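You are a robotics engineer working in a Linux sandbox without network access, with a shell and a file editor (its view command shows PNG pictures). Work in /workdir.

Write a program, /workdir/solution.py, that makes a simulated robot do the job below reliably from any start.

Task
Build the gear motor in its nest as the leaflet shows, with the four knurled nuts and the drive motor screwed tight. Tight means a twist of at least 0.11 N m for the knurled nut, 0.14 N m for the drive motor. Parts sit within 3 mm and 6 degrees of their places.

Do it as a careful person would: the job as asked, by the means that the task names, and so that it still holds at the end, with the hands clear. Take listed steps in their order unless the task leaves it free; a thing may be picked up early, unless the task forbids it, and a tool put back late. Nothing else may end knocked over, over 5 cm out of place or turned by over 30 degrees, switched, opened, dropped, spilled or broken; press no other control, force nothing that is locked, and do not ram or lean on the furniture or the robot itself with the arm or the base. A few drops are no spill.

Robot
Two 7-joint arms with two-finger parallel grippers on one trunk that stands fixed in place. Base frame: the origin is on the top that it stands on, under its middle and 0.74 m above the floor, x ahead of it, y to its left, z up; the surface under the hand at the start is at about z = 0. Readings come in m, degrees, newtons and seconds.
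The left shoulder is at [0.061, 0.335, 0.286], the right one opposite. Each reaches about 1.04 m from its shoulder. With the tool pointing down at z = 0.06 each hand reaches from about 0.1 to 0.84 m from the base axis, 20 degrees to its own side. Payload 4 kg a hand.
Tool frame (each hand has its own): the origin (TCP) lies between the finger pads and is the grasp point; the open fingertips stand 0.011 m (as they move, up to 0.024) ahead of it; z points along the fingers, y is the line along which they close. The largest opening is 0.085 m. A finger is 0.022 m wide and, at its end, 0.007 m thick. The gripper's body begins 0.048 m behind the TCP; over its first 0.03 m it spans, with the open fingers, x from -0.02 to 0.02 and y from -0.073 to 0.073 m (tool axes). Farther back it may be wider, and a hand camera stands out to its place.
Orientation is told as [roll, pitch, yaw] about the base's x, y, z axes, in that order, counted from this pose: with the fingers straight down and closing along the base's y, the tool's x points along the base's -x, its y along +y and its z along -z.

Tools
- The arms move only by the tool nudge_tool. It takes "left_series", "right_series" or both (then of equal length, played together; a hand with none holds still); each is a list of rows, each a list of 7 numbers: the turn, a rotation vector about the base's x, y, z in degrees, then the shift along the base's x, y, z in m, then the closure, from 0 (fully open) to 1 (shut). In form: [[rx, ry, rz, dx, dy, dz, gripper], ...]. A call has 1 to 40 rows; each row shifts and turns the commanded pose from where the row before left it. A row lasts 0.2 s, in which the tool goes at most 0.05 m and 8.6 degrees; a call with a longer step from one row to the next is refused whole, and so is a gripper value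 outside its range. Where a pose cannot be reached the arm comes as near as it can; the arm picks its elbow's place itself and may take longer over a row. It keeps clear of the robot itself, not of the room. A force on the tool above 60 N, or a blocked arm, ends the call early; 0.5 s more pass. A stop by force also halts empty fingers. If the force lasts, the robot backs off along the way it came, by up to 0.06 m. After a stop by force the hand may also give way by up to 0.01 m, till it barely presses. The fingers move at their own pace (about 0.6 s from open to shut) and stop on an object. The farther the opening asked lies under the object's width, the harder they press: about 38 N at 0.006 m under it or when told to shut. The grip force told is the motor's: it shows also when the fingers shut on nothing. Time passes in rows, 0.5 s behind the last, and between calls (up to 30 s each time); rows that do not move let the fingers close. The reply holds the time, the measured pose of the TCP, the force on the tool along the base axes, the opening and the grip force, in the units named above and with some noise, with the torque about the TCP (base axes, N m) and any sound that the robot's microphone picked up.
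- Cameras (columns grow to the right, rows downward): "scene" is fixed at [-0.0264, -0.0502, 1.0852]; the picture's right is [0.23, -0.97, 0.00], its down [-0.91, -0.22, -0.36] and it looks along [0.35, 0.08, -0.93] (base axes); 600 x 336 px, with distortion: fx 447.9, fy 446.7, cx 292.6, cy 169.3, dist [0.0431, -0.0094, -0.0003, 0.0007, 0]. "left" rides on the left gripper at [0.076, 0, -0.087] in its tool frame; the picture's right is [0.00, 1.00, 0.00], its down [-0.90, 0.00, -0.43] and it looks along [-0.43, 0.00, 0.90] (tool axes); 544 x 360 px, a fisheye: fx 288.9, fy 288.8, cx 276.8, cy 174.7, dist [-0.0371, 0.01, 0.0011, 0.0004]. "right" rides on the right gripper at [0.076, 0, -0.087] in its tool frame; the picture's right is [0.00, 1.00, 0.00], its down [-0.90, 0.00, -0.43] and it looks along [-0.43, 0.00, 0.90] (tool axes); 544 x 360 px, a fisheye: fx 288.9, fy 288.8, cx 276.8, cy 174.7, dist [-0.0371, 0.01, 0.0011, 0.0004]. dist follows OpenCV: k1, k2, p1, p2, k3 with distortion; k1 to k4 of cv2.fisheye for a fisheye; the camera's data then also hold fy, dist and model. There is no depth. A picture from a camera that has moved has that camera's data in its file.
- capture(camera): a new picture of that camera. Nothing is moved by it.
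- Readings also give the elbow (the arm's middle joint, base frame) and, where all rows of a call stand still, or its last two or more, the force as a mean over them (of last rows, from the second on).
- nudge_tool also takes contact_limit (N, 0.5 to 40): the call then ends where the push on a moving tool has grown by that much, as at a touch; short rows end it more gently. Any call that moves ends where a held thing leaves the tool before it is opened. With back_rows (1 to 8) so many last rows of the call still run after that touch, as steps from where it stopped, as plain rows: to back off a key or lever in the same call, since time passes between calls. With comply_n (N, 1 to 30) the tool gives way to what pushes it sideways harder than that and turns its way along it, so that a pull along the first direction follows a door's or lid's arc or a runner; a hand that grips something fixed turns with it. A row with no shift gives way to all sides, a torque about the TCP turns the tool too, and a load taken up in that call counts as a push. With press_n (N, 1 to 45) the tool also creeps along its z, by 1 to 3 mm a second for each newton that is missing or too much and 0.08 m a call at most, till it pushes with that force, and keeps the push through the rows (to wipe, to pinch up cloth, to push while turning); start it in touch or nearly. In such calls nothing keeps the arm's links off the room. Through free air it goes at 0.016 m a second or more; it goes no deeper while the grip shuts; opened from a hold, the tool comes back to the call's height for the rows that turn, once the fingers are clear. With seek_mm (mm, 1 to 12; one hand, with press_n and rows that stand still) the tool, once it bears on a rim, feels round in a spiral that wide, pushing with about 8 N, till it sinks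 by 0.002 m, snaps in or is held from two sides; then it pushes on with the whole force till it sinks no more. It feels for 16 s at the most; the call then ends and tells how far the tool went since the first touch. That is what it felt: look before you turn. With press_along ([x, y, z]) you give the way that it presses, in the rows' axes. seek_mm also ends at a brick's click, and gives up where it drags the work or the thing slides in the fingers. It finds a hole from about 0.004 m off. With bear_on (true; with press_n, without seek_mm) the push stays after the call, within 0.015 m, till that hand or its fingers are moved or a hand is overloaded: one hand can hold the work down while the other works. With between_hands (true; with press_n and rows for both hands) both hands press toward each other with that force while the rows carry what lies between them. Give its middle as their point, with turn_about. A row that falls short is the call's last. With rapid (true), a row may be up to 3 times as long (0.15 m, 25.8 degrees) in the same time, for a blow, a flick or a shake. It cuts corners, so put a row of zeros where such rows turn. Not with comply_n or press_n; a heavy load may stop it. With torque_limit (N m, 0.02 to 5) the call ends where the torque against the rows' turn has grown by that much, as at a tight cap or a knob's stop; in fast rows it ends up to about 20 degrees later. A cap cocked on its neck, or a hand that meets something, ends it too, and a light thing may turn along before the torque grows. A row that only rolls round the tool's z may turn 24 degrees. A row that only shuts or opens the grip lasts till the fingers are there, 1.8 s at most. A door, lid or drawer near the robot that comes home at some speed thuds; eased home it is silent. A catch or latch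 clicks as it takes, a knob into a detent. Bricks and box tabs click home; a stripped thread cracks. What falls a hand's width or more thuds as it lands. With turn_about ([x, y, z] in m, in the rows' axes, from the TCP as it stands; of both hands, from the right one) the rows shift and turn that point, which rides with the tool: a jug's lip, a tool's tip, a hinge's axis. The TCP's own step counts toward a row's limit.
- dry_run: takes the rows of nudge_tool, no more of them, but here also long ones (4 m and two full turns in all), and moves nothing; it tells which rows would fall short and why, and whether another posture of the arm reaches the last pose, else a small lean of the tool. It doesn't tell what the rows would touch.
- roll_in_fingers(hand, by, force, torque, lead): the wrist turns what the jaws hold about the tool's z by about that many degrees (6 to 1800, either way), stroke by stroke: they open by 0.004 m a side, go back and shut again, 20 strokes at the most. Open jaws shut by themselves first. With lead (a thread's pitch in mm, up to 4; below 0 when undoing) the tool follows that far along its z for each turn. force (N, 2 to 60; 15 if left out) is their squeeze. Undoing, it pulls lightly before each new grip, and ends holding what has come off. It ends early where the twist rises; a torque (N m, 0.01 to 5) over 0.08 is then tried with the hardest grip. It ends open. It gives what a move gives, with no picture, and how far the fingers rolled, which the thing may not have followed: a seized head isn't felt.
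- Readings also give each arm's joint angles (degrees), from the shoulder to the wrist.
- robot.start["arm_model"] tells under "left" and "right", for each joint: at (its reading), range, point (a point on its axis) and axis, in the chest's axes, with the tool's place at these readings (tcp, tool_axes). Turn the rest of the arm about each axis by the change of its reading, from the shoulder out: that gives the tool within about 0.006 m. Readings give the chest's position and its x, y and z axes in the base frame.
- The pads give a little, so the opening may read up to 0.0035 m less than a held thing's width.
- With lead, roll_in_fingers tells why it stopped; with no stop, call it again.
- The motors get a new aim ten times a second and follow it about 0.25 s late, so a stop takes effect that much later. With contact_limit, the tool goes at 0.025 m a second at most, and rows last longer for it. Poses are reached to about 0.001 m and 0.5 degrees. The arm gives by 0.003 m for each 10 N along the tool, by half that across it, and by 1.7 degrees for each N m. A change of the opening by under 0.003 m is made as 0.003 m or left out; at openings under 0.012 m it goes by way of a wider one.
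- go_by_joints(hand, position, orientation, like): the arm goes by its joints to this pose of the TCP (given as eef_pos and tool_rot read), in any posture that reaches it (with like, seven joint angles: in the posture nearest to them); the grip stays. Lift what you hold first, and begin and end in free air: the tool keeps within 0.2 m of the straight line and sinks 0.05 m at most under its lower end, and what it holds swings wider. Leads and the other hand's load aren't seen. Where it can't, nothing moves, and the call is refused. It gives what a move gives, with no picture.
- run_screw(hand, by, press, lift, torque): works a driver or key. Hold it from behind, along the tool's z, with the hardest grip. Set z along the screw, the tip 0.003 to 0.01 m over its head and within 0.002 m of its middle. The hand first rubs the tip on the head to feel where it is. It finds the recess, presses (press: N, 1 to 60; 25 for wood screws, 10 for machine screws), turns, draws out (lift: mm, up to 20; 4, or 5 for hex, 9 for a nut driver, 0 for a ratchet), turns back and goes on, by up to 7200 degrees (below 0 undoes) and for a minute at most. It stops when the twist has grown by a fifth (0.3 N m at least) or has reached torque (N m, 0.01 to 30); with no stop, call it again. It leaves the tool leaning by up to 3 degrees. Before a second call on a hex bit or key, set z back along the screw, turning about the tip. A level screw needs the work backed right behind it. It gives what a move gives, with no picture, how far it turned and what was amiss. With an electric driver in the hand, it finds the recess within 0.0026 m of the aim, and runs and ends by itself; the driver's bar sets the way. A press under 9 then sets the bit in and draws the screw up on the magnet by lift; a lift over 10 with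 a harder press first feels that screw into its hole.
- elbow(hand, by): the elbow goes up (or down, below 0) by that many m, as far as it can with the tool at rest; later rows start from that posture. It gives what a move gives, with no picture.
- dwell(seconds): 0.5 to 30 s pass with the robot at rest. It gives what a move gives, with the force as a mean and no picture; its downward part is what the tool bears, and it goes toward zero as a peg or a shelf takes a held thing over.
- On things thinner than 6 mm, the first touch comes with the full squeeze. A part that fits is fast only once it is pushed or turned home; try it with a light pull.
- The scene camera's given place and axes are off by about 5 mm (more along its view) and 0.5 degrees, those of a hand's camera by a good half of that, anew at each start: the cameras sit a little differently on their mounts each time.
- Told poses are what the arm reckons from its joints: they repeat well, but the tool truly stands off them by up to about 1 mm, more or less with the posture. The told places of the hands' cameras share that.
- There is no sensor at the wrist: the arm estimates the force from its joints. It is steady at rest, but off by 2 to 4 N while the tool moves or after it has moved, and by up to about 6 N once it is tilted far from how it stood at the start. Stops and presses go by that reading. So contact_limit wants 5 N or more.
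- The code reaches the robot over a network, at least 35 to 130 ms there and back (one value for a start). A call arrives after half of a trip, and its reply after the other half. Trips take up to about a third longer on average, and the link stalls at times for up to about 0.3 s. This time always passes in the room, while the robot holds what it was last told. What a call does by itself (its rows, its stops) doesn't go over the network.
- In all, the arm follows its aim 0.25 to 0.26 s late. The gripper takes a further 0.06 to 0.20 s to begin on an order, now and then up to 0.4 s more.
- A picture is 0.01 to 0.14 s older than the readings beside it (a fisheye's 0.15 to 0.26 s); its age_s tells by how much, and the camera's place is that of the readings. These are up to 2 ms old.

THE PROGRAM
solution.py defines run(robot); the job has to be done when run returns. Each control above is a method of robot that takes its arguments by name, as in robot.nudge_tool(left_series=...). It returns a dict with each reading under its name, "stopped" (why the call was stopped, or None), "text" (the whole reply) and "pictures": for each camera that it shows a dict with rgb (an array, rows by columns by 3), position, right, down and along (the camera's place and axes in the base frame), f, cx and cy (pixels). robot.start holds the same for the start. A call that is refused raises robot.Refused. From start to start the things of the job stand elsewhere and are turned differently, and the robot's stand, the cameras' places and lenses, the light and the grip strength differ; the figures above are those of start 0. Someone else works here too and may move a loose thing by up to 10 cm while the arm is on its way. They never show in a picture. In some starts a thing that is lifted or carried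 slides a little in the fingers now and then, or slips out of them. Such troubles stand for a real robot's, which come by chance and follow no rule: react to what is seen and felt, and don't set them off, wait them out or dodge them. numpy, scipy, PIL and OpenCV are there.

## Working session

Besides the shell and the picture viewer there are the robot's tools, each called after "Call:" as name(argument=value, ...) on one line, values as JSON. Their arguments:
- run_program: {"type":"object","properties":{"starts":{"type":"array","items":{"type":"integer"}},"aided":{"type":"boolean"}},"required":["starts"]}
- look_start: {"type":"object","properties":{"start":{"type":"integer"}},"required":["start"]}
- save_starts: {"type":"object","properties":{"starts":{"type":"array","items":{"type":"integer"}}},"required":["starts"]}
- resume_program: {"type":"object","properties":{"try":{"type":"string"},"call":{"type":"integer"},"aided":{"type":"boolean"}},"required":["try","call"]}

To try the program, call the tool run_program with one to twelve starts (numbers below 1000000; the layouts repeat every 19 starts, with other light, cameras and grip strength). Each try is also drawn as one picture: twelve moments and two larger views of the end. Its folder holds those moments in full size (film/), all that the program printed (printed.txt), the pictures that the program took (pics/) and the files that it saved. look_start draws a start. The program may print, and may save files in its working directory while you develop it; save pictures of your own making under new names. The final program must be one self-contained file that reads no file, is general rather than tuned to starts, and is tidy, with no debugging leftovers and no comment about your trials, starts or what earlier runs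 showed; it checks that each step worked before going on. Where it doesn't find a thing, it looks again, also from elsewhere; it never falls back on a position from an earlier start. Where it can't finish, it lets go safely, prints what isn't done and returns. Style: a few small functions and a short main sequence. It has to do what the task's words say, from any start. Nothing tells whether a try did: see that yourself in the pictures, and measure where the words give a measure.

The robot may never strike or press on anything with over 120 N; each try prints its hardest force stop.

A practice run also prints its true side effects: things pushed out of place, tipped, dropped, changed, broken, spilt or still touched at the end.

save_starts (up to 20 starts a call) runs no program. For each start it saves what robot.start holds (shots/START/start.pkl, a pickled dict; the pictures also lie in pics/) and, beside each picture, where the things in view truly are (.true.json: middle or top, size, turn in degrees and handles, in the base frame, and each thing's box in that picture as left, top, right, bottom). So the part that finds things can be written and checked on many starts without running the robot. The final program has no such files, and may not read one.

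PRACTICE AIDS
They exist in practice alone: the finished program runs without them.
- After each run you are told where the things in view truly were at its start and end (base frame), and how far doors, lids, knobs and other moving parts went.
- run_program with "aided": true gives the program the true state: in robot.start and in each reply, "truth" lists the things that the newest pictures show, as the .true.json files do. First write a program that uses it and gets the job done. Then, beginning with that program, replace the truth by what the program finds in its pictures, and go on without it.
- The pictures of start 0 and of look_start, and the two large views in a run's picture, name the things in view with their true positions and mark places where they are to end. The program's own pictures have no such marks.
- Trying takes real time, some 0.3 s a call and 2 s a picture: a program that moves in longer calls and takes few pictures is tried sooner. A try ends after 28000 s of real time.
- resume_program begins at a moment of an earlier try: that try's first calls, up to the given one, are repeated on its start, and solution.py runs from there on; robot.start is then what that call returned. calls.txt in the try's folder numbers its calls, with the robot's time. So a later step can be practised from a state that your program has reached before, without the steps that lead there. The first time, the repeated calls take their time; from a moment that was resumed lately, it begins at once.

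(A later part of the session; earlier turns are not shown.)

Call:
run_program(starts=[0,2,3,5,8,10,12,14], aided=true)

```text
start 0: the program ran to its end; ended at 1137 s after 624 calls; force stops 0; side effects: none; picture: runs/037_start0/film.png
truly, at the start (base frame, m): output flange middle [0.24, 0.224, 0.036], turned -173.0 degrees; bronze bush middle [0.384, 0.192, 0.009], turned 31.0 degrees; output carrier middle [0.249, 0.065, 0.027], turned -43.0 degrees; black carrier middle [0.4, -0.215, 0.049], turned -92.0 degrees; brass planet gear middle [0.378, 0.245, 0.005], turned 144.0 degrees; brass planet gear middle [0.32, -0.141, 0.005], turned 169.0 degrees; brass planet gear middle [0.25, 0.136, 0.005], turned -12.0 degrees; white planet gear middle [0.38, 0.078, 0.005], turned -46.0 degrees; white planet gear middle [0.353, -0.272, 0.005], turned 84.0 degrees; white planet gear middle [0.188, -0.28, 0.005], turned -100.0 degrees; grey ring gear middle [0.305, 0.426, 0.012], turned -25.0 degrees; black ring gear middle [0.247, -0.348, 0.008], turned -36.0 degrees; motor plate middle [0.505, -0.27, 0.006], turned -43.0 degrees; knurled nut middle [0.36, -0.456, 0.007], turned -91.0 degrees; knurled nut middle [0.415, -0.09, 0.007], turned -4.0 degrees; knurled nut middle [0.182, -0.158, 0.007], turned -150.0 degrees
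truly, at the end (base frame, m): output flange middle [0.24, 0.224, 0.036], turned -173.0 degrees; bronze bush middle [0.384, 0.192, 0.009], turned 31.0 degrees; output carrier middle [0.249, 0.065, 0.027], turned -43.0 degrees; black carrier middle [0.4, -0.215, 0.049], turned -92.0 degrees; brass planet gear middle [0.378, 0.245, 0.005], turned 144.0 degrees; brass planet gear middle [0.32, -0.141, 0.005], turned 169.0 degrees; brass planet gear middle [0.25, 0.136, 0.005], turned -12.0 degrees; white planet gear middle [0.38, 0.078, 0.005], turned -46.0 degrees; white planet gear middle [0.353, -0.272, 0.005], turned 84.0 degrees; white planet gear middle [0.188, -0.28, 0.005], turned -100.0 degrees; grey ring gear middle [0.46, -0.02, 0.012], turned -135.0 degrees; black ring gear middle [0.247, -0.348, 0.008], turned -36.0 degrees; motor plate middle [0.2, -0.039, 0.006], turned -120.0 degrees; knurled nut middle [0.461, 0.14, 0.007], turned 45.0 degrees; knurled nut middle [0.415, -0.09, 0.007], turned -4.0 degrees; knurled nut middle [0.499, -0.161, 0.007], turned -60.0 degrees

start 2: the program ran to its end; ended at 1048 s after 581 calls; force stops 0; side effects: none; picture: runs/037_start2/film.png
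truly, at the start (base frame, m): output flange middle [0.443, 0.362, 0.036], turned -162.0 degrees; bronze bush middle [0.231, 0.4, 0.009], turned 116.0 degrees; output carrier middle [0.115, -0.157, 0.027], turned -15.0 degrees; black carrier middle [0.4, -0.115, 0.049], turned -92.0 degrees; brass planet gear middle [0.165, 0.162, 0.005], turned 28.0 degrees; brass planet gear middle [0.231, 0.103, 0.005], turned -94.0 degrees; brass planet gear middle [0.377, 0.379, 0.005], turned -59.0 degrees; white planet gear middle [0.223, 0.283, 0.005], turned 49.0 degrees; white planet gear middle [0.505, 0.062, 0.005], turned -41.0 degrees; white planet gear middle [0.217, -0.243, 0.005], turned 85.0 degrees; grey ring gear middle [0.466, 0.176, 0.012], turned -58.0 degrees; black ring gear middle [0.254, -0.116, 0.008], turned -170.0 degrees; motor plate middle [0.487, -0.123, 0.006], turned 86.0 degrees; knurled nut middle [0.361, -0.25, 0.007], turned 151.0 degrees; knurled nut middle [0.36, 0.004, 0.007], turned 50.0 degrees; knurled nut middle [0.279, -0.209, 0.007], turned -80.0 degrees
truly, at the end (base frame, m): output flange middle [0.443, 0.362, 0.036], turned -162.0 degrees; bronze bush middle [0.231, 0.4, 0.009], turned 116.0 degrees; output carrier middle [0.115, -0.157, 0.027], turned -15.0 degrees; black carrier middle [0.4, -0.115, 0.049], turned -92.0 degrees; brass planet gear middle [0.165, 0.162, 0.005], turned 28.0 degrees; brass planet gear middle [0.231, 0.103, 0.005], turned -94.0 degrees; brass planet gear middle [0.377, 0.379, 0.005], turned -59.0 degrees; white planet gear middle [0.223, 0.283, 0.005], turned 49.0 degrees; white planet gear middle [0.505, 0.062, 0.005], turned -41.0 degrees; white planet gear middle [0.217, -0.243, 0.005],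 turned 85.0 degrees; grey ring gear middle [0.466, 0.176, 0.012], turned -58.0 degrees; black ring gear middle [0.301, -0.02, 0.008], turned 165.0 degrees; motor plate middle [0.362, 0.261, 0.006], turned -30.0 degrees; knurled nut middle [0.5, -0.14, 0.007], turned -180.0 degrees; knurled nut middle [0.36, 0.004, 0.007], turned 50.0 degrees; knurled nut middle [0.279, -0.209, 0.007], turned -80.0 degrees

start 3: the program ran to its end; ended at 938 s after 543 calls; force stops 0; side effects: none; picture: runs/037_start3/film.png
truly, at the start (base frame, m): output flange middle [0.117, 0.23, 0.036], turned 84.0 degrees; bronze bush middle [0.518, 0.223, 0.009], turned -24.0 degrees; output carrier middle [0.236, 0.115, 0.027], turned -115.0 degrees; black carrier middle [0.4, -0.015, 0.049], turned -92.0 degrees; brass planet gear middle [0.186, 0.191, 0.005], turned 132.0 degrees; brass planet gear middle [0.281, 0.25, 0.005], turned 156.0 degrees; brass planet gear middle [0.202, 0.443, 0.005], turned 34.0 degrees; white planet gear middle [0.148, 0.022, 0.005], turned -85.0 degrees; white planet gear middle [0.348, 0.089, 0.005], turned -169.0 degrees; white planet gear middle [0.31, -0.008, 0.005], turned 66.0 degrees; grey ring gear middle [0.455, 0.32, 0.012], turned -86.0 degrees; black ring gear middle [0.274, -0.249, 0.008], turned 96.0 degrees; motor plate middle [0.356, -0.172, 0.006], turned -161.0 degrees; knurled nut middle [0.493, -0.186, 0.007], turned 164.0 degrees; knurled nut middle [0.068, -0.086, 0.007], turned -18.0 degrees; knurled nut middle [0.186, 0.1, 0.007], turned -80.0 degrees
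truly, at the end (base frame, m): output flange middle [0.117, 0.23, 0.036], turned 84.0 degrees; bronze bush middle [0.518, 0.223, 0.009], turned -24.0 degrees; output carrier middle [0.236, 0.115, 0.027], turned -115.0 degrees; black carrier middle [0.4, -0.015, 0.049], turned -92.0 degrees; brass planet gear middle [0.5, -0.001, 0.005], turned -90.0 degrees; brass planet gear middle [0.281, 0.25, 0.005], turned 156.0 degrees; brass planet gear middle [0.202, 0.443, 0.005], turned 34.0 degrees; white planet gear middle [0.148, 0.022, 0.005], turned -85.0 degrees; white planet gear middle [0.348, 0.089, 0.005], turned -169.0 degrees; white planet gear middle [0.31, -0.008, 0.005], turned 66.0 degrees; grey ring gear middle [0.455, 0.32, 0.012], turned -86.0 degrees; black ring gear middle [0.274, -0.249, 0.008], turned 96.0 degrees; motor plate middle [0.361, 0.4, 0.006], turned -165.0 degrees; knurled nut middle [0.452, 0.219, 0.007], turned -165.0 degrees; knurled nut middle [0.186, 0.1, 0.007], turned -80.0 degrees; knurled nut middle [0.48, 0.141, 0.007], turned -136.0 degrees

start 5: the program ran to its end; ended at 2214 s after 1270 calls; force stops 0; side effects: none; picture: runs/037_start5/film.png
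truly, at the start (base frame, m): output flange middle [0.314, 0.298, 0.036], turned 86.0 degrees; bronze bush middle [0.326, 0.113, 0.009], turned 101.0 degrees; output carrier middle [0.209, -0.005, 0.027], turned 30.0 degrees; black carrier middle [0.4, -0.215, 0.049], turned -92.0 degrees; brass planet gear middle [0.433, 0.135, 0.005], turned 36.0 degrees; brass planet gear middle [0.345, 0.073, 0.005], turned 144.0 degrees; brass planet gear middle [0.193, 0.377, 0.005], turned -79.0 degrees; white planet gear middle [0.373, -0.071, 0.005], turned -3.0 degrees; white planet gear middle [0.213, -0.175, 0.005], turned 69.0 degrees; white planet gear middle [0.258, -0.079, 0.005], turned -136.0 degrees; grey ring gear middle [0.087, 0.154, 0.012], turned 134.0 degrees; black ring gear middle [0.206, -0.265, 0.008], turned -35.0 degrees; motor plate middle [0.125, -0.012, 0.006], turned -173.0 degrees; knurled nut middle [0.454, -0.335, 0.007], turned 90.0 degrees; knurled nut middle [0.362, -0.311, 0.007], turned 106.0 degrees; knurled nut middle [0.326, -0.186, 0.007], turned -140.0 degrees
truly, at the end (base frame, m): output flange middle [0.314, 0.298, 0.036], turned 86.0 degrees; bronze bush middle [0.326, 0.113, 0.009], turned 101.0 degrees; output carrier middle [0.209, -0.005, 0.027], turned 30.0 degrees; black carrier middle [0.4, -0.215, 0.049], turned -92.0 degrees; brass planet gear middle [0.433, 0.135, 0.005], turned 36.0 degrees; brass planet gear middle [0.345, 0.073, 0.005], turned 144.0 degrees; brass planet gear middle [0.193, 0.377, 0.005], turned -79.0 degrees; white planet gear middle [0.373, -0.071, 0.005], turned -3.0 degrees; white planet gear middle [0.213, -0.175, 0.005], turned 69.0 degrees; white planet gear middle [0.258, -0.079,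 0.005], turned -136.0 degrees; grey ring gear middle [0.087, 0.154, 0.012], turned 134.0 degrees; black ring gear middle [0.34, 0.2, 0.008], turned 150.0 degrees; motor plate middle [0.333, 0.456, 0.028], turned -68.0 degrees; knurled nut middle [0.419, 0.241, 0.007], turned 16.0 degrees; knurled nut middle [0.362, -0.311, 0.007], turned 106.0 degrees; knurled nut middle [0.459, 0.061, 0.007], turned -36.0 degrees

start 8: the program ran to its end; ended at 2015 s after 1215 calls; force stops 0; side effects: none; picture: runs/037_start8/film.png
truly, at the start (base frame, m): output flange middle [0.183, -0.248, 0.036], turned 105.0 degrees; bronze bush middle [0.409, -0.252, 0.009], turned 178.0 degrees; output carrier middle [0.768, -0.018, 0.027], turned -175.0 degrees; black carrier middle [0.665, 0.05, 0.049], turned -2.0 degrees; brass planet gear middle [0.356, -0.014, 0.005], turned 47.0 degrees; brass planet gear middle [0.299, 0.008, 0.005], turned -112.0 degrees; brass planet gear middle [0.345, -0.08, 0.005], turned 24.0 degrees; white planet gear middle [0.751, -0.082, 0.005], turned -106.0 degrees; white planet gear middle [0.546, 0.104, 0.005], turned -70.0 degrees; white planet gear middle [0.885, -0.124, 0.005], turned 146.0 degrees; grey ring gear middle [0.393, -0.137, 0.012], turned 9.0 degrees; black ring gear middle [0.509, -0.096, 0.008], turned 177.0 degrees; motor plate middle [0.671, -0.097, 0.006], turned -8.0 degrees; knurled nut middle [0.867, -0.217, 0.007], turned 39.0 degrees; knurled nut middle [0.651, 0.11, 0.007], turned -49.0 degrees; knurled nut middle [0.652, -0.199, 0.007], turned 83.0 degrees
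truly, at the end (base frame, m): output flange middle [0.183, -0.248, 0.036], turned 105.0 degrees; bronze bush middle [0.409, -0.252, 0.009], turned 178.0 degrees; output carrier middle [0.768, -0.018, 0.027], turned -175.0 degrees; black carrier middle [0.665, 0.05, 0.049], turned -2.0 degrees; brass planet gear middle [0.356, -0.014, 0.005], turned 47.0 degrees; brass planet gear middle [0.299, 0.008, 0.005], turned -112.0 degrees; brass planet gear middle [0.345, -0.08, 0.005], turned 24.0 degrees; white planet gear middle [0.24, -0.08, 0.005], turned -102.0 degrees; white planet gear middle [0.546, 0.104, 0.005], turned -70.0 degrees; white planet gear middle [0.885, -0.124, 0.005], turned 146.0 degrees; grey ring gear middle [0.393, -0.137, 0.012], turned 9.0 degrees; black ring gear middle [0.509, -0.096, 0.008], turned 177.0 degrees; motor plate middle [0.153, -0.329, 0.006], turned 162.0 degrees; knurled nut middle [0.279, 0.1, 0.007], turned 15.0 degrees; knurled nut middle [0.651, 0.11, 0.007], turned -49.0 degrees; knurled nut middle [0.652, -0.199, 0.007], turned 83.0 degrees

start 10: the program ran to its end; ended at 1210 s after 689 calls; force stops 0; side effects: none; picture: runs/037_start10/film.png
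truly, at the start (base frame, m): output flange middle [0.351, 0.262, 0.036], turned 103.0 degrees; bronze bush middle [0.16, 0.074, 0.009], turned 158.0 degrees; output carrier middle [0.38, -0.045, 0.035], turned -79.0 degrees; black carrier middle [0.4, -0.215, 0.049], turned -92.0 degrees; brass planet gear middle [0.084, 0.213, 0.005], turned 80.0 degrees; brass planet gear middle [0.567, 0.232, 0.005], turned -106.0 degrees; brass planet gear middle [0.233, 0.307, 0.005], turned -118.0 degrees; white planet gear middle [0.267, -0.202, 0.005], turned -10.0 degrees; white planet gear middle [0.368, -0.465, 0.005], turned -22.0 degrees; white planet gear middle [0.301, -0.151, 0.005], turned -37.0 degrees; grey ring gear middle [0.343, 0.169, 0.012], turned 9.0 degrees; black ring gear middle [0.268, -0.405, 0.008], turned -98.0 degrees; motor plate middle [0.215, -0.126, 0.006], turned -143.0 degrees; knurled nut middle [0.356, -0.251, 0.007], turned 119.0 degrees; knurled nut middle [0.251, -0.241, 0.007], turned 151.0 degrees; knurled nut middle [0.196, -0.34, 0.007], turned 45.0 degrees
truly, at the end (base frame, m): output flange middle [0.351, 0.262, 0.036], turned 103.0 degrees; bronze bush middle [0.16, 0.074, 0.009], turned 158.0 degrees; output carrier middle [0.38, -0.045, 0.035], turned -79.0 degrees; black carrier middle [0.4, -0.215, 0.049], turned -92.0 degrees; brass planet gear middle [0.084, 0.213, 0.005], turned 80.0 degrees; brass planet gear middle [0.567, 0.232, 0.005], turned -106.0 degrees; brass planet gear middle [0.233, 0.307, 0.005], turned -118.0 degrees; white planet gear middle [0.432, 0.086, 0.007], turned 139.0 degrees; white planet gear middle [0.46, 0.0, 0.005], turned 97.0 degrees; white planet gear middle [0.301, -0.151, 0.005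], turned -37.0 degrees; grey ring gear middle [0.343, 0.169, 0.012], turned 9.0 degrees; black ring gear middle [0.268, -0.405, 0.008], turned -98.0 degrees; motor plate middle [0.2, -0.02, 0.006], turned 105.0 degrees; knurled nut middle [0.356, -0.251, 0.007], turned 119.0 degrees; knurled nut middle [0.46, 0.08, 0.007], turned -177.0 degrees; knurled nut middle [0.196, -0.34, 0.007], turned 45.0 degrees

start 12: the program ran to its end; ended at 1053 s after 593 calls; force stops 0; side effects: none; picture: runs/037_start12/film.png
truly, at the start (base frame, m): output flange middle [0.177, 0.317, 0.036], turned -101.0 degrees; bronze bush middle [0.416, 0.165, 0.009], turned 144.0 degrees; output carrier middle [0.264, 0.018, 0.027], turned -16.0 degrees; black carrier middle [0.35, -0.065, 0.049], turned -92.0 degrees; brass planet gear middle [0.299, 0.253, 0.005], turned -68.0 degrees; brass planet gear middle [0.254, 0.319, 0.005], turned -138.0 degrees; brass planet gear middle [0.169, 0.207, 0.005], turned 131.0 degrees; white planet gear middle [0.468, -0.071, 0.005], turned -77.0 degrees; white planet gear middle [0.167, -0.091, 0.005], turned 80.0 degrees; white planet gear middle [0.369, 0.117, 0.005], turned -57.0 degrees; grey ring gear middle [0.425, 0.411, 0.012], turned 16.0 degrees; black ring gear middle [0.084, 0.118, 0.008], turned -7.0 degrees; motor plate middle [0.551, -0.151, 0.006], turned -158.0 degrees; knurled nut middle [0.125, 0.043, 0.007], turned 21.0 degrees; knurled nut middle [0.231, 0.09, 0.007], turned -63.0 degrees; knurled nut middle [0.295, -0.209, 0.007], turned -165.0 degrees
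truly, at the end (base frame, m): output flange middle [0.177, 0.317, 0.036], turned -101.0 degrees; bronze bush middle [0.416, 0.165, 0.009], turned 144.0 degrees; output carrier middle [0.264, 0.018, 0.027], turned -16.0 degrees; black carrier middle [0.35, -0.065, 0.049], turned -92.0 degrees; brass planet gear middle [0.299, 0.253, 0.005], turned -68.0 degrees; brass planet gear middle [0.254, 0.319, 0.005], turned -138.0 degrees; brass planet gear middle [0.169, 0.207, 0.005], turned 131.0 degrees; white planet gear middle [0.468, -0.071, 0.005], turned -77.0 degrees; white planet gear middle [0.167, -0.091, 0.005], turned 80.0 degrees; white planet gear middle [0.369, 0.117, 0.005], turned -57.0 degrees; grey ring gear middle [0.425, 0.411, 0.012], turned 16.0 degrees; black ring gear middle [0.26, -0.1, 0.008], turned -150.0 degrees; motor plate middle [0.399, 0.259, 0.006], turned 150.0 degrees; knurled nut middle [0.125, 0.043, 0.007], turned 21.0 degrees; knurled nut middle [0.231, 0.09, 0.007], turned -63.0 degrees; knurled nut middle [0.319, 0.48, 0.007], turned 124.0 degrees

start 14: the program ran to its end; ended at 2274 s after 1236 calls; force stops 0; side effects: none; picture: runs/037_start14/film.png
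truly, at the start (base frame, m): output flange middle [0.404, 0.23, 0.036], turned -129.0 degrees; bronze bush middle [0.298, 0.012, 0.009], turned 73.0 degrees; output carrier middle [0.192, 0.004, 0.027], turned 142.0 degrees; black carrier middle [0.4, -0.115, 0.049], turned -92.0 degrees; brass planet gear middle [0.208, 0.423, 0.005], turned -146.0 degrees; brass planet gear middle [0.216, 0.162, 0.005], turned 8.0 degrees; brass planet gear middle [0.386, 0.433, 0.005], turned 31.0 degrees; white planet gear middle [0.261, 0.14, 0.005], turned 101.0 degrees; white planet gear middle [0.35, -0.185, 0.005], turned -158.0 degrees; white planet gear middle [0.309, -0.078, 0.005], turned 51.0 degrees; grey ring gear middle [0.492, 0.131, 0.012], turned -21.0 degrees; black ring gear middle [0.497, -0.307, 0.008], turned -67.0 degrees; motor plate middle [0.205, -0.21, 0.006], turned -170.0 degrees; knurled nut middle [0.418, -0.369, 0.007], turned 57.0 degrees; knurled nut middle [0.249, -0.086, 0.007], turned 96.0 degrees; knurled nut middle [0.477, -0.224, 0.007], turned 83.0 degrees
truly, at the end (base frame, m): output flange middle [0.404, 0.23, 0.036], turned -129.0 degrees; bronze bush middle [0.298, 0.012, 0.009], turned 73.0 degrees; output carrier middle [0.192, 0.004, 0.027], turned 142.0 degrees; black carrier middle [0.4, -0.115, 0.049], turned -92.0 degrees; brass planet gear middle [0.208, 0.423, 0.005], turned -146.0 degrees; brass planet gear middle [0.216, 0.162, 0.005], turned 8.0 degrees; brass planet gear middle [0.386, 0.433, 0.005], turned 31.0 degrees; white planet gear middle [0.48, -0.06, 0.005], turned -88.0 degrees; white planet gear middle [0.35, -0.185, 0.005], turned -158.0 degrees; white planet gear middle [0.309, -0.078, 0.005],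 turned 51.0 degrees; grey ring gear middle [0.492, 0.131, 0.012], turned -21.0 degrees; black ring gear middle [0.497, -0.307, 0.008], turned -67.0 degrees; motor plate middle [0.511, 0.32, 0.006], turned 90.0 degrees; knurled nut middle [0.418, -0.369, 0.007], turned 57.0 degrees; knurled nut middle [0.48, 0.02, 0.007], turned 142.0 degrees; knurled nut middle [0.477, -0.224, 0.007], turned 83.0 degrees
```

```bash
cd /workdir; for s in 0 2 3 12; do echo "#### $s"; sed -n '/== motor plate/,$p' runs/037_start$s/log.txt | grep -v "fit sight\|lower \|held v" | cut -c1-150 | head -75; done | head -230
```

```text
#### 0
  197 == motor plate real 184
  209   plan [ 504. -270.    9.] y-43.1 right tw39 t-0 direct room 10.0 m194 
  217   plan [ 504.34 -269.77    2.  ] y-42.9 t180.0 right tw28 t-35 RESTAGE room 10.0 m105 
  228   picked w56.0 f 36.9 [ -7.07   0.   -21.24] y180.0 t145.0
  277    make_out v38 q0.36 [460. 140.] [467.4  141.94  28.  ] y14.4 t90.0 cpu 1
  277    TRUE motor plate [462. 141.  28.] 90
  277   set down [467.4  141.94  28.  ] y14.4 t90.0
  277   plan [467.4  141.94  28.  ] y14.4 t90.0 left tw51 t20 RESTAGE room 10.0 m128 
  292   picked w56.0 f 37.0 [ -5.75  -0.   -16.71] y-180.0 t110.0
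  331    make_out v41 q0.53 [200. -40.] [200.02 -45.6   28.  ] y-89.6 t90.0 cpu 1
  331    TRUE motor plate [200. -40.  28.] 90
  331   set down [200.02 -45.6   28.  ] y-89.6 t90.0
  338   plan [200.02 -45.6   28.  ] y-89.6 t90.0 left tw-14 t-35 RESTAGE room 10.0 m72 
  359   picked w56.0 f 36.6 [ -1.53   0.   -13.51] y-180.0 t55.0
  377   set down [200. -60.   9.] y-105.0
  377   plan [200. -60.   9.] y-105.0 right tw12 t-0 direct room 10.0 m68 
  387    UPSIDE DOWN
  387   plan [198.27 -60.39   2.  ] y-106.5 t180.0 right tw137 t55 RESTAGE room 10.0 m150 
  403   picked w56.0 f 37.1 [  9.54  -0.   -21.34] y-0.0 t125.0
  445    make_out v46 q0.65 [200. -40.] [200.27 -44.44  28.  ] y-89.8 t90.0 cpu 1
  445    TRUE motor plate [200. -41.  28.] 90
  445   set down [200.27 -44.44  28.  ] y-89.8 t90.0
  452   plan [200.27 -44.44  28.  ] y-89.8 t90.0 left tw-14 t-35 RESTAGE room 10.0 m72 
  467   picked w56.0 f 36.3 [ -1.33  -0.   -13.52] y180.0 t55.0
  489   set down [200. -60.   9.] y-105.0
  489   plan [200. -60.   9.] y-105.0 right tw12 t-0 direct room 10.0 m68 
  508   picked w56.0 f 36.1 [ -0.05   0.   -12.65] y0.0
  508    FETCHED
  511    TRUE held [-0.65  0.12 -3.45] top 1.6 tilt 0
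  511    sits True
  521   set down [200. -40.   9.] y-120.0
  527    TRUTH end [([200.0, -39.0, 6.0], 0)]
  527 == knurled nut real 447
  527   plan [ 360. -456.   14.] y-0.0 right tw53 t-0 direct room 10.0 m90 
  538   plan [ 360.16 -455.46    0.  ] y-0.0 t180.0 left tw13 t55 RESTAGE room 10.0 m101 
  560   picked w14.4 f 38.0 [ 11.03  -0.   -26.16] y-0.0 t125.0
  607    make_out v54 q0.48 [460. 140.] [464.3  137.54   7.5 ] y-72.6 t90.0 cpu 0
  607    TRUE knurled nut [463. 142.   7.] 90
  607   set down [464.3  137.54   7.5 ] y-72.6 t90.0
  607   plan [464.3  137.54   7.5 ] y-72.6 t90.0 left tw-61 t20 RESTAGE room 10.0 m138 
  624   picked w15.2 f 26.7 [ -6.55   0.   -23.5 ] y-180.0 t110.0
  664    make_out v57 q0.50 [460. 140.] [465.68 135.53   7.5 ] y-35.1 t90.0 cpu 0
  664    TRUE knurled nut [461. 138.   7.] 90
  664   set down [465.68 135.53   7.5 ] y-35.1 t90.0
  669   plan [465.68 135.53   7.5 ] y-35.1 t90.0 right tw95 t-0 RESTAGE room 10.0 m106 
  687   picked w15.2 f 37.6 [  6.24  -0.   -19.75] y-0.0 t90.0
  728    make_out v60 q0.53 [460. 140.] [460.73 140.5   14.  ] y-0.0 cpu 0
  728    TRUE knurled nut [461. 140.   7.] 90
  728   set down [460.73 140.5   14.  ] y-0.0
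  728   plan [460.73 140.5   14.  ] y-0.0 left tw-110 t-0 direct room 4.0 m206 
  742    TROUBLE ['test', 'pick', 'sight'] what lies there does not look like it
  742    RETRY what lies there does not look like it
  836 survey 18
  855   plan [ 184. -158.   14.] y-0.0 left tw-74 t-0 direct room 10.0 m64 
  866   plan [ 182.65 -157.92   14.  ] y-0.0 left tw-59 t-0 direct room 8.0 m57 
  884   picked w15.2 f 25.2 [  0.27   0.   -14.24] y0.0
  884    FETCHED
  886    TRUE held [-1.36  0.18 -6.66] top 0.3 tilt 0
  886    sits True
  900   set down [ 500. -160.   14.] y135.0
  908    TRUTH end [([461.0, 140.0, 7.0], 90), ([415.0, -90.0, 7.0], 0), ([499.0, -161.0, 7.0], 0)]
  908 == grey ring gear real 739
  908   plan [304. 428.  23.] y-26.1 left tw42 t-0 direct room 10.0 m28 
  919   plan [305.17 425.87   0.  ] y-24.9 t180.0 right tw-11 t55 RESTAGE room 10.0 m83 
  942   picked w56.0 f 37.1 [  8.94   0.   -24.99] y-0.0 t125.0
  995    make_out v90 q0.51 [460. -20.] [459.76 -30.17  28.  ] y-89.9 t90.1 cpu 1
  995    TRUE grey ring gear [460. -19.  28.] 90
  995   set down [459.76 -30.17  28.  ] y-89.9 t90.1
  995   plan [459.76 -30.17  28.  ] y-89.9 t90.1 left tw-37 t-35 RESTAGE room 10.0 m55 
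 1015   picked w56.0 f 37.6 [-7.1   0.   -9.84] y180.0 t55.1
 1015    dry run short [456.86  71.72  22.81] y105.0 t55.1
 1018    SHORT ['test', 'set_down', 'go', 'call'] ['left hand out of reach, approached as far as the arm can: row 8 (row 8: joint 6 at its end (1 is a
 1018    TROUBLE ['test', 'test', 'set_down', 'go'] the left hand did not get where it was sent
 1018    RETRY the left hand did not get where it was sent
 1019    SHORT ['test', 'go_to_rest', 'go', 'call'] ['left hand out of reach, approached as far as the arm can: row 1 (row 1: joint 6 at its end (1 is
#### 2
  206 == motor plate real 189
  206   plan [ 486. -122.    9.] y-4.4 left tw42 t-0 direct room 10.0 m102 
  227   plan [ 487.46 -122.98    2.  ] y-4.0 t180.0 right tw-22 t-35 RESTAGE room 10.0 m63 
  241   picked w56.0 f 33.5 [ -7.59   0.   -21.59] y-180.0 t145.0
  287    make_out v38 q0.57 [360. 260.] [364.28 263.52  28.  ] y44.8 t90.0 cpu 1
  287    TRUE motor plate [360. 260.  28.] 90
  287   set down [364.28 263.52  28.  ] y44.8 t90.0
  287   plan [364.28 263.52  28.  ] y44.8 t90.0 left tw58 t-0 RESTAGE room 10.0 m76 
  300   picked w56.0 f 33.4 [ -4.45   0.   -15.95] y180.0 t90.0
  335    make_out v41 q0.68 [360. 260.] [364.12 258.63  28.  ] y-15.2 t90.0 cpu 1
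  335    TRUE motor plate [359. 260.  28.] 90
  335   set down [364.12 258.63  28.  ] y-15.2 t90.0
  335   plan [364.12 258.63  28.  ] y-15.2 t90.0 left tw-1 t-35 RESTAGE room 10.0 m195 
  349   picked w56.0 f 33.2 [ -1.65   0.   -13.81] y-180.0 t55.0
  374   set down [360. 260.   9.] y45.0
  374   plan [360. 260.   9.] y45.0 right tw-18 t-0 direct room 10.0 m62 
  386    UPSIDE DOWN
  386   plan [358.23 259.69   2.  ] y45.2 t180.0 right tw-29 t55 RESTAGE room 10.0 m82 
  404   picked w56.0 f 34.1 [  9.72   0.   -21.06] y-0.0 t125.0
  456    make_out v46 q0.70 [360. 260.] [365.53 262.46  28.  ] y30.0 t90.0 cpu 1
  456    TRUE motor plate [362. 261.  28.] 90
  456   set down [365.53 262.46  28.  ] y30.0 t90.0
  456   plan [365.53 262.46  28.  ] y30.0 t90.0 left tw43 t-0 RESTAGE room 10.0 m77 
  471   picked w56.0 f 34.4 [ -4.8   -0.   -15.45] y180.0 t90.0
  503    make_out v49 q0.81 [360. 260.] [364.24 258.41  28.  ] y-14.4 t90.0 cpu 1
  503    TRUE motor plate [361. 259.  28.] 90
  503   set down [364.24 258.41  28.  ] y-14.4 t90.0
  503   plan [364.24 258.41  28.  ] y-14.4 t90.0 left tw-1 t-35 RESTAGE room 10.0 m195 
  518   picked w56.0 f 33.5 [ -1.5    0.   -13.54] y-180.0 t55.0
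  543   set down [360. 260.   9.] y45.0
  543   plan [360. 260.   9.] y45.0 right tw-18 t-0 direct room 10.0 m62 
  568   picked w56.0 f 33.8 [  0.22   0.   -12.64] y-180.0
  568    FETCHED
  571    TRUE held [-0.91  0.79 -2.67] top 3.3 tilt 0
  571    sits True
  581   set down [360. 260.   9.] y60.0
  587    TRUTH end [([362.0, 261.0, 6.0], 0)]
  587 == knurled nut real 496
  587   plan [ 330. -326.   14.] y-0.0 right tw29 t-0 direct room 10.0 m35 
  599   plan [ 330.28 -326.17    0.  ] y-0.0 t180.0 left tw12 t55 RESTAGE room 10.0 m96 
  617   picked w15.2 f 32.6 [ 11.13  -0.   -26.04] y-0.0 t125.0
  659    make_out v57 q0.38 [220.   0.] [227.66  -3.31   7.5 ] y-6.9 t90.0 cpu 0
  659   set down [227.66  -3.31   7.5 ] y-6.9 t90.0
  666   plan [227.66  -3.31   7.5 ] y-6.9 t90.0 right tw139 t55 RESTAGE room 6.0 m169 
  694   picked w14.0 f 34.2 [  7.99   0.   -18.12] y-0.0 t35.0
  709    SHORT ['set_down', 'go_to_rest', 'go', 'call'] ['right hand out of reach, approached as far as the arm can: row 8 (row 8: joint 6 at its end 
  709    TROUBLE ['test', 'set_down', 'go_to_rest', 'go'] the right hand did not get where it was sent
  714   set down [220.   0.  14.] y-105.0
  714   plan [220.   0.  14.] y-105.0 left tw4 t-0 direct room 10.0 m108 
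  725    TROUBLE ['test', 'pick', 'sight'] what lies there does not look like it
  725    RETRY what lies there does not look like it
  820 survey 18
  838   plan [ 360. -250.   14.] y-0.0 left tw-12 t-0 direct room 6.0 m70 
  849   plan [ 361.29 -250.61   14.  ] y-0.0 left tw-12 t-0 direct room 6.0 m69 
  872   picked w14.8 f 33.4 [  0.27  -0.   -14.55] y-0.0
  872    FETCHED
  875    TRUE held [ 0.18  0.84 -7.05] top -0.0 tilt 0
  875    sits True
  885   set down [ 500. -140.   14.] y135.0
  891    TRUTH end [([500.0, -140.0, 7.0], 0), ([360.0, 4.0, 7.0], 0), ([279.0, -209.0, 7.0], 0)]
  891 == black ring gear real 734
  891   plan [ 254. -116.   16.] y-79.1 left tw-13 t-0 direct room 10.0 m113 
  904   plan [ 254.07 -115.87    0.  ] y-79.8 t180.0 left tw-10 t-35 RESTAGE room 10.0 m56 
  917   picked w56.0 f 42.3 [ -6.8    0.   -24.48] y-180.0 t145.0
  961    make_out v87 q0.86 [300. -20.] [297.1 -27.1  28. ] y-120.1 t90.0 cpu 1
  961    TRUE black ring gear [301. -20.  28.] 90
  961   set down [297.1 -27.1  28. ] y-120.1 t90.0
  961   plan [297.1 -27.1  28. ] y-120.1 t90.0 left tw-46 t-35 RESTAGE room 10.0 m78 
  982   picked w56.0 f 42.1 [ -4.5   -0.   -11.68] y-180.0 t55.0
 1007   set down [300. -20.  16.] y60.0
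 1007   plan [300. -20.  16.] y60.0 left tw-64 t-0 direct room 10.0 m163 
 1027   picked w56.0 f 41.7 [-0.27  0.   -6.95] y-0.0
 1027    FETCHED
 1030    TRUE held [ 1.09  0.06 -8.65] top -0.6 tilt 1
 1030    sits True
#### 3
  178 == motor plate real 168
  178   plan [ 356. -172.    9.] y-70.6 left tw-11 t-0 direct room 10.0 m93 
  191   plan [ 355.65 -172.37    2.  ] y-71.2 t180.0 left tw-83 t-35 RESTAGE room 10.0 m61 
  205   picked w56.0 f 35.7 [ -7.02   0.   -21.64] y-180.0 t145.0
  253    make_out v35 q0.57 [360. 400.] [364.69 395.01  28.  ] y-45.0 t90.0 cpu 1
  253    TRUE motor plate [361. 399.  28.] 90
  253   set down [364.69 395.01  28.  ] y-45.0 t90.0
  253   plan [364.69 395.01  28.  ] y-45.0 t90.0 left tw-36 t-35 RESTAGE room 10.0 m200 
  271   picked w56.0 f 36.4 [ -0.94  -0.   -13.45] y-180.0 t55.0
  295   set down [360. 400.   9.] y-45.0
  295   plan [360. 400.   9.] y-45.0 left tw32 t-0 direct room 10.0 m71 
  303    UPSIDE DOWN
  306   plan [359.72 399.83   2.  ] y-44.6 t180.0 right tw-33 t55 RESTAGE room 10.0 m69 
  320   picked w56.0 f 31.8 [  9.73  -0.   -21.01] y-0.0 t125.0
  361    make_out v40 q0.74 [360. 400.] [358.24 405.25  28.  ] y105.2 t90.0 cpu 1
  361    TRUE motor plate [359. 402.  28.] 90
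  361   set down [358.24 405.25  28.  ] y105.2 t90.0
  361   plan [358.24 405.25  28.  ] y105.2 t90.0 left tw60 t-35 RESTAGE room 10.0 m49 
  370   picked w56.0 f 35.7 [ -1.72  -0.   -13.88] y-180.0 t55.0
  394   set down [360. 400.   9.] y-45.0
  394   plan [360. 400.   9.] y-45.0 left tw32 t-0 direct room 10.0 m71 
  414   picked w56.0 f 35.5 [ -0.03   0.   -12.35] y90.0
  414    FETCHED
  416    TRUE held [ 0.1  -0.3  -3.45] top 1.6 tilt 0
  416    sits True
  426   set down [360. 400.   9.] y-75.0
  429    TRUTH end [([361.0, 400.0, 6.0], 0)]
  429 == knurled nut real 374
  429   plan [ 492. -186.   14.] y-0.0 right tw117 t-0 direct room 8.0 m197 
  440   plan [ 492.59 -186.14    0.  ] y-0.0 t180.0 right tw-134 t55 RESTAGE room 10.0 m121 
  458   picked w14.3 f 29.1 [ 11.3    0.   -26.27] y-0.0 t125.0
  504    make_out v48 q0.60 [460. 160.] [458.17 163.51   7.5 ] y90.4 t90.0 cpu 0
  504    TRUE knurled nut [458. 159.   7.] 90
  504   set down [458.17 163.51   7.5 ] y90.4 t90.0
  504   plan [458.17 163.51   7.5 ] y90.4 t90.0 left tw-103 t55 RESTAGE room 4.0 m177 
  523   picked w15.1 f 36.9 [  8.05   0.   -17.71] y-0.0 t35.0
  543   set down [460. 160.  14.] y90.0
  543   plan [460. 160.  14.] y90.0 right tw9 t-0 direct room 10.0 m90 
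  553    UPSIDE DOWN
  558   plan [460.04 160.36   0.  ] y90.0 t180.0 left tw-48 t-35 RESTAGE room 10.0 m190 
  581   picked w15.1 f 36.8 [ -8.87   0.   -27.43] y180.0 t145.0
  627    make_out v53 q0.82 [480. 120.] [475.72 133.48  14.  ] y-0.0 cpu 0
  627    TRUE knurled nut [476. 133.   7.] 0
  627   set down [475.72 133.48  14.  ] y-0.0
  627   plan [475.72 133.48  14.  ] y-0.0 left tw-35 t-0 RESTAGE room 6.0 m209 
  653    TROUBLE ['test', 'pick', 'grasp'] the fingers did not get hold of it
  653    RETRY the fingers did not get hold of it
  724 survey 15
  724   plan [168. -30.  14.] y-0.0 right tw-25 t-0 direct room 8.0 m64 
  740   plan [167.3  -30.68  14.  ] y-0.0 right tw-10 t-0 direct room 10.0 m56 
  753   picked w14.8 f 28.4 [  0.03   0.   -14.62] y-0.0
  753    FETCHED
  756    sits True
  770   set down [480. 140.  14.] y-30.0
  777    TRUTH end [([452.0, 219.0, 7.0], 0), ([68.0, -86.0, 7.0], 0), ([186.0, 100.0, 7.0], 0)]
  777 == brass planet gear real 649
  777   plan [186. 192.  10.] y-0.0 right tw-121 t-0 direct room 8.0 m62 
  794   plan [186.05 190.86   0.  ] y-0.0 t180.0 left tw-21 t-35 RESTAGE room 10.0 m101 
  810   picked w15.1 f 27.2 [-10.32   0.   -26.17] y-180.0 t145.0
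  851    make_out v80 q0.69 [540. -20.] [535.06 -18.48   8.  ] y132.8 t90.0 cpu 0
  851    TRUE brass planet gear [539. -22.   7.] 90
  851   set down [535.06 -18.48   8.  ] y132.8 t90.0
  860   plan [535.06 -18.48   8.  ] y132.8 t90.0 left tw-20 t55 RESTAGE room 10.0 m103 
  876   picked w15.7 f 26.2 [  6.72  -0.   -19.09] y-0.0 t35.0
  903   set down [500.   0.  10.] y-90.0
  903   plan [500.   0.  10.] y-90.0 left tw7 t-0 direct room 10.0 m172 
  921   picked w15.7 f 26.4 [ -0.29   0.   -19.25] y0.0
  921    FETCHED
  924    TRUE held [ 0.23  0.17 -5.25] top -0.2 tilt 0
  924    sits True
  933   set down [500.   0.  10.] y150.0
  938    TRUTH end [([500.0, -1.0, 5.0], 0), ([281.0, 250.0, 5.0], 0), ([202.0, 443.0, 5.0], 0)]
  938 end real 785 MB 257
#### 12
  195 == motor plate real 183
  205   plan [ 552. -150.    9.] y-67.2 right tw3 t-0 direct room 10.0 m82 
  219   plan [ 552.4  -150.62    2.  ] y-68.3 t180.0 left tw89 t55 RESTAGE room 10.0 m90 
```

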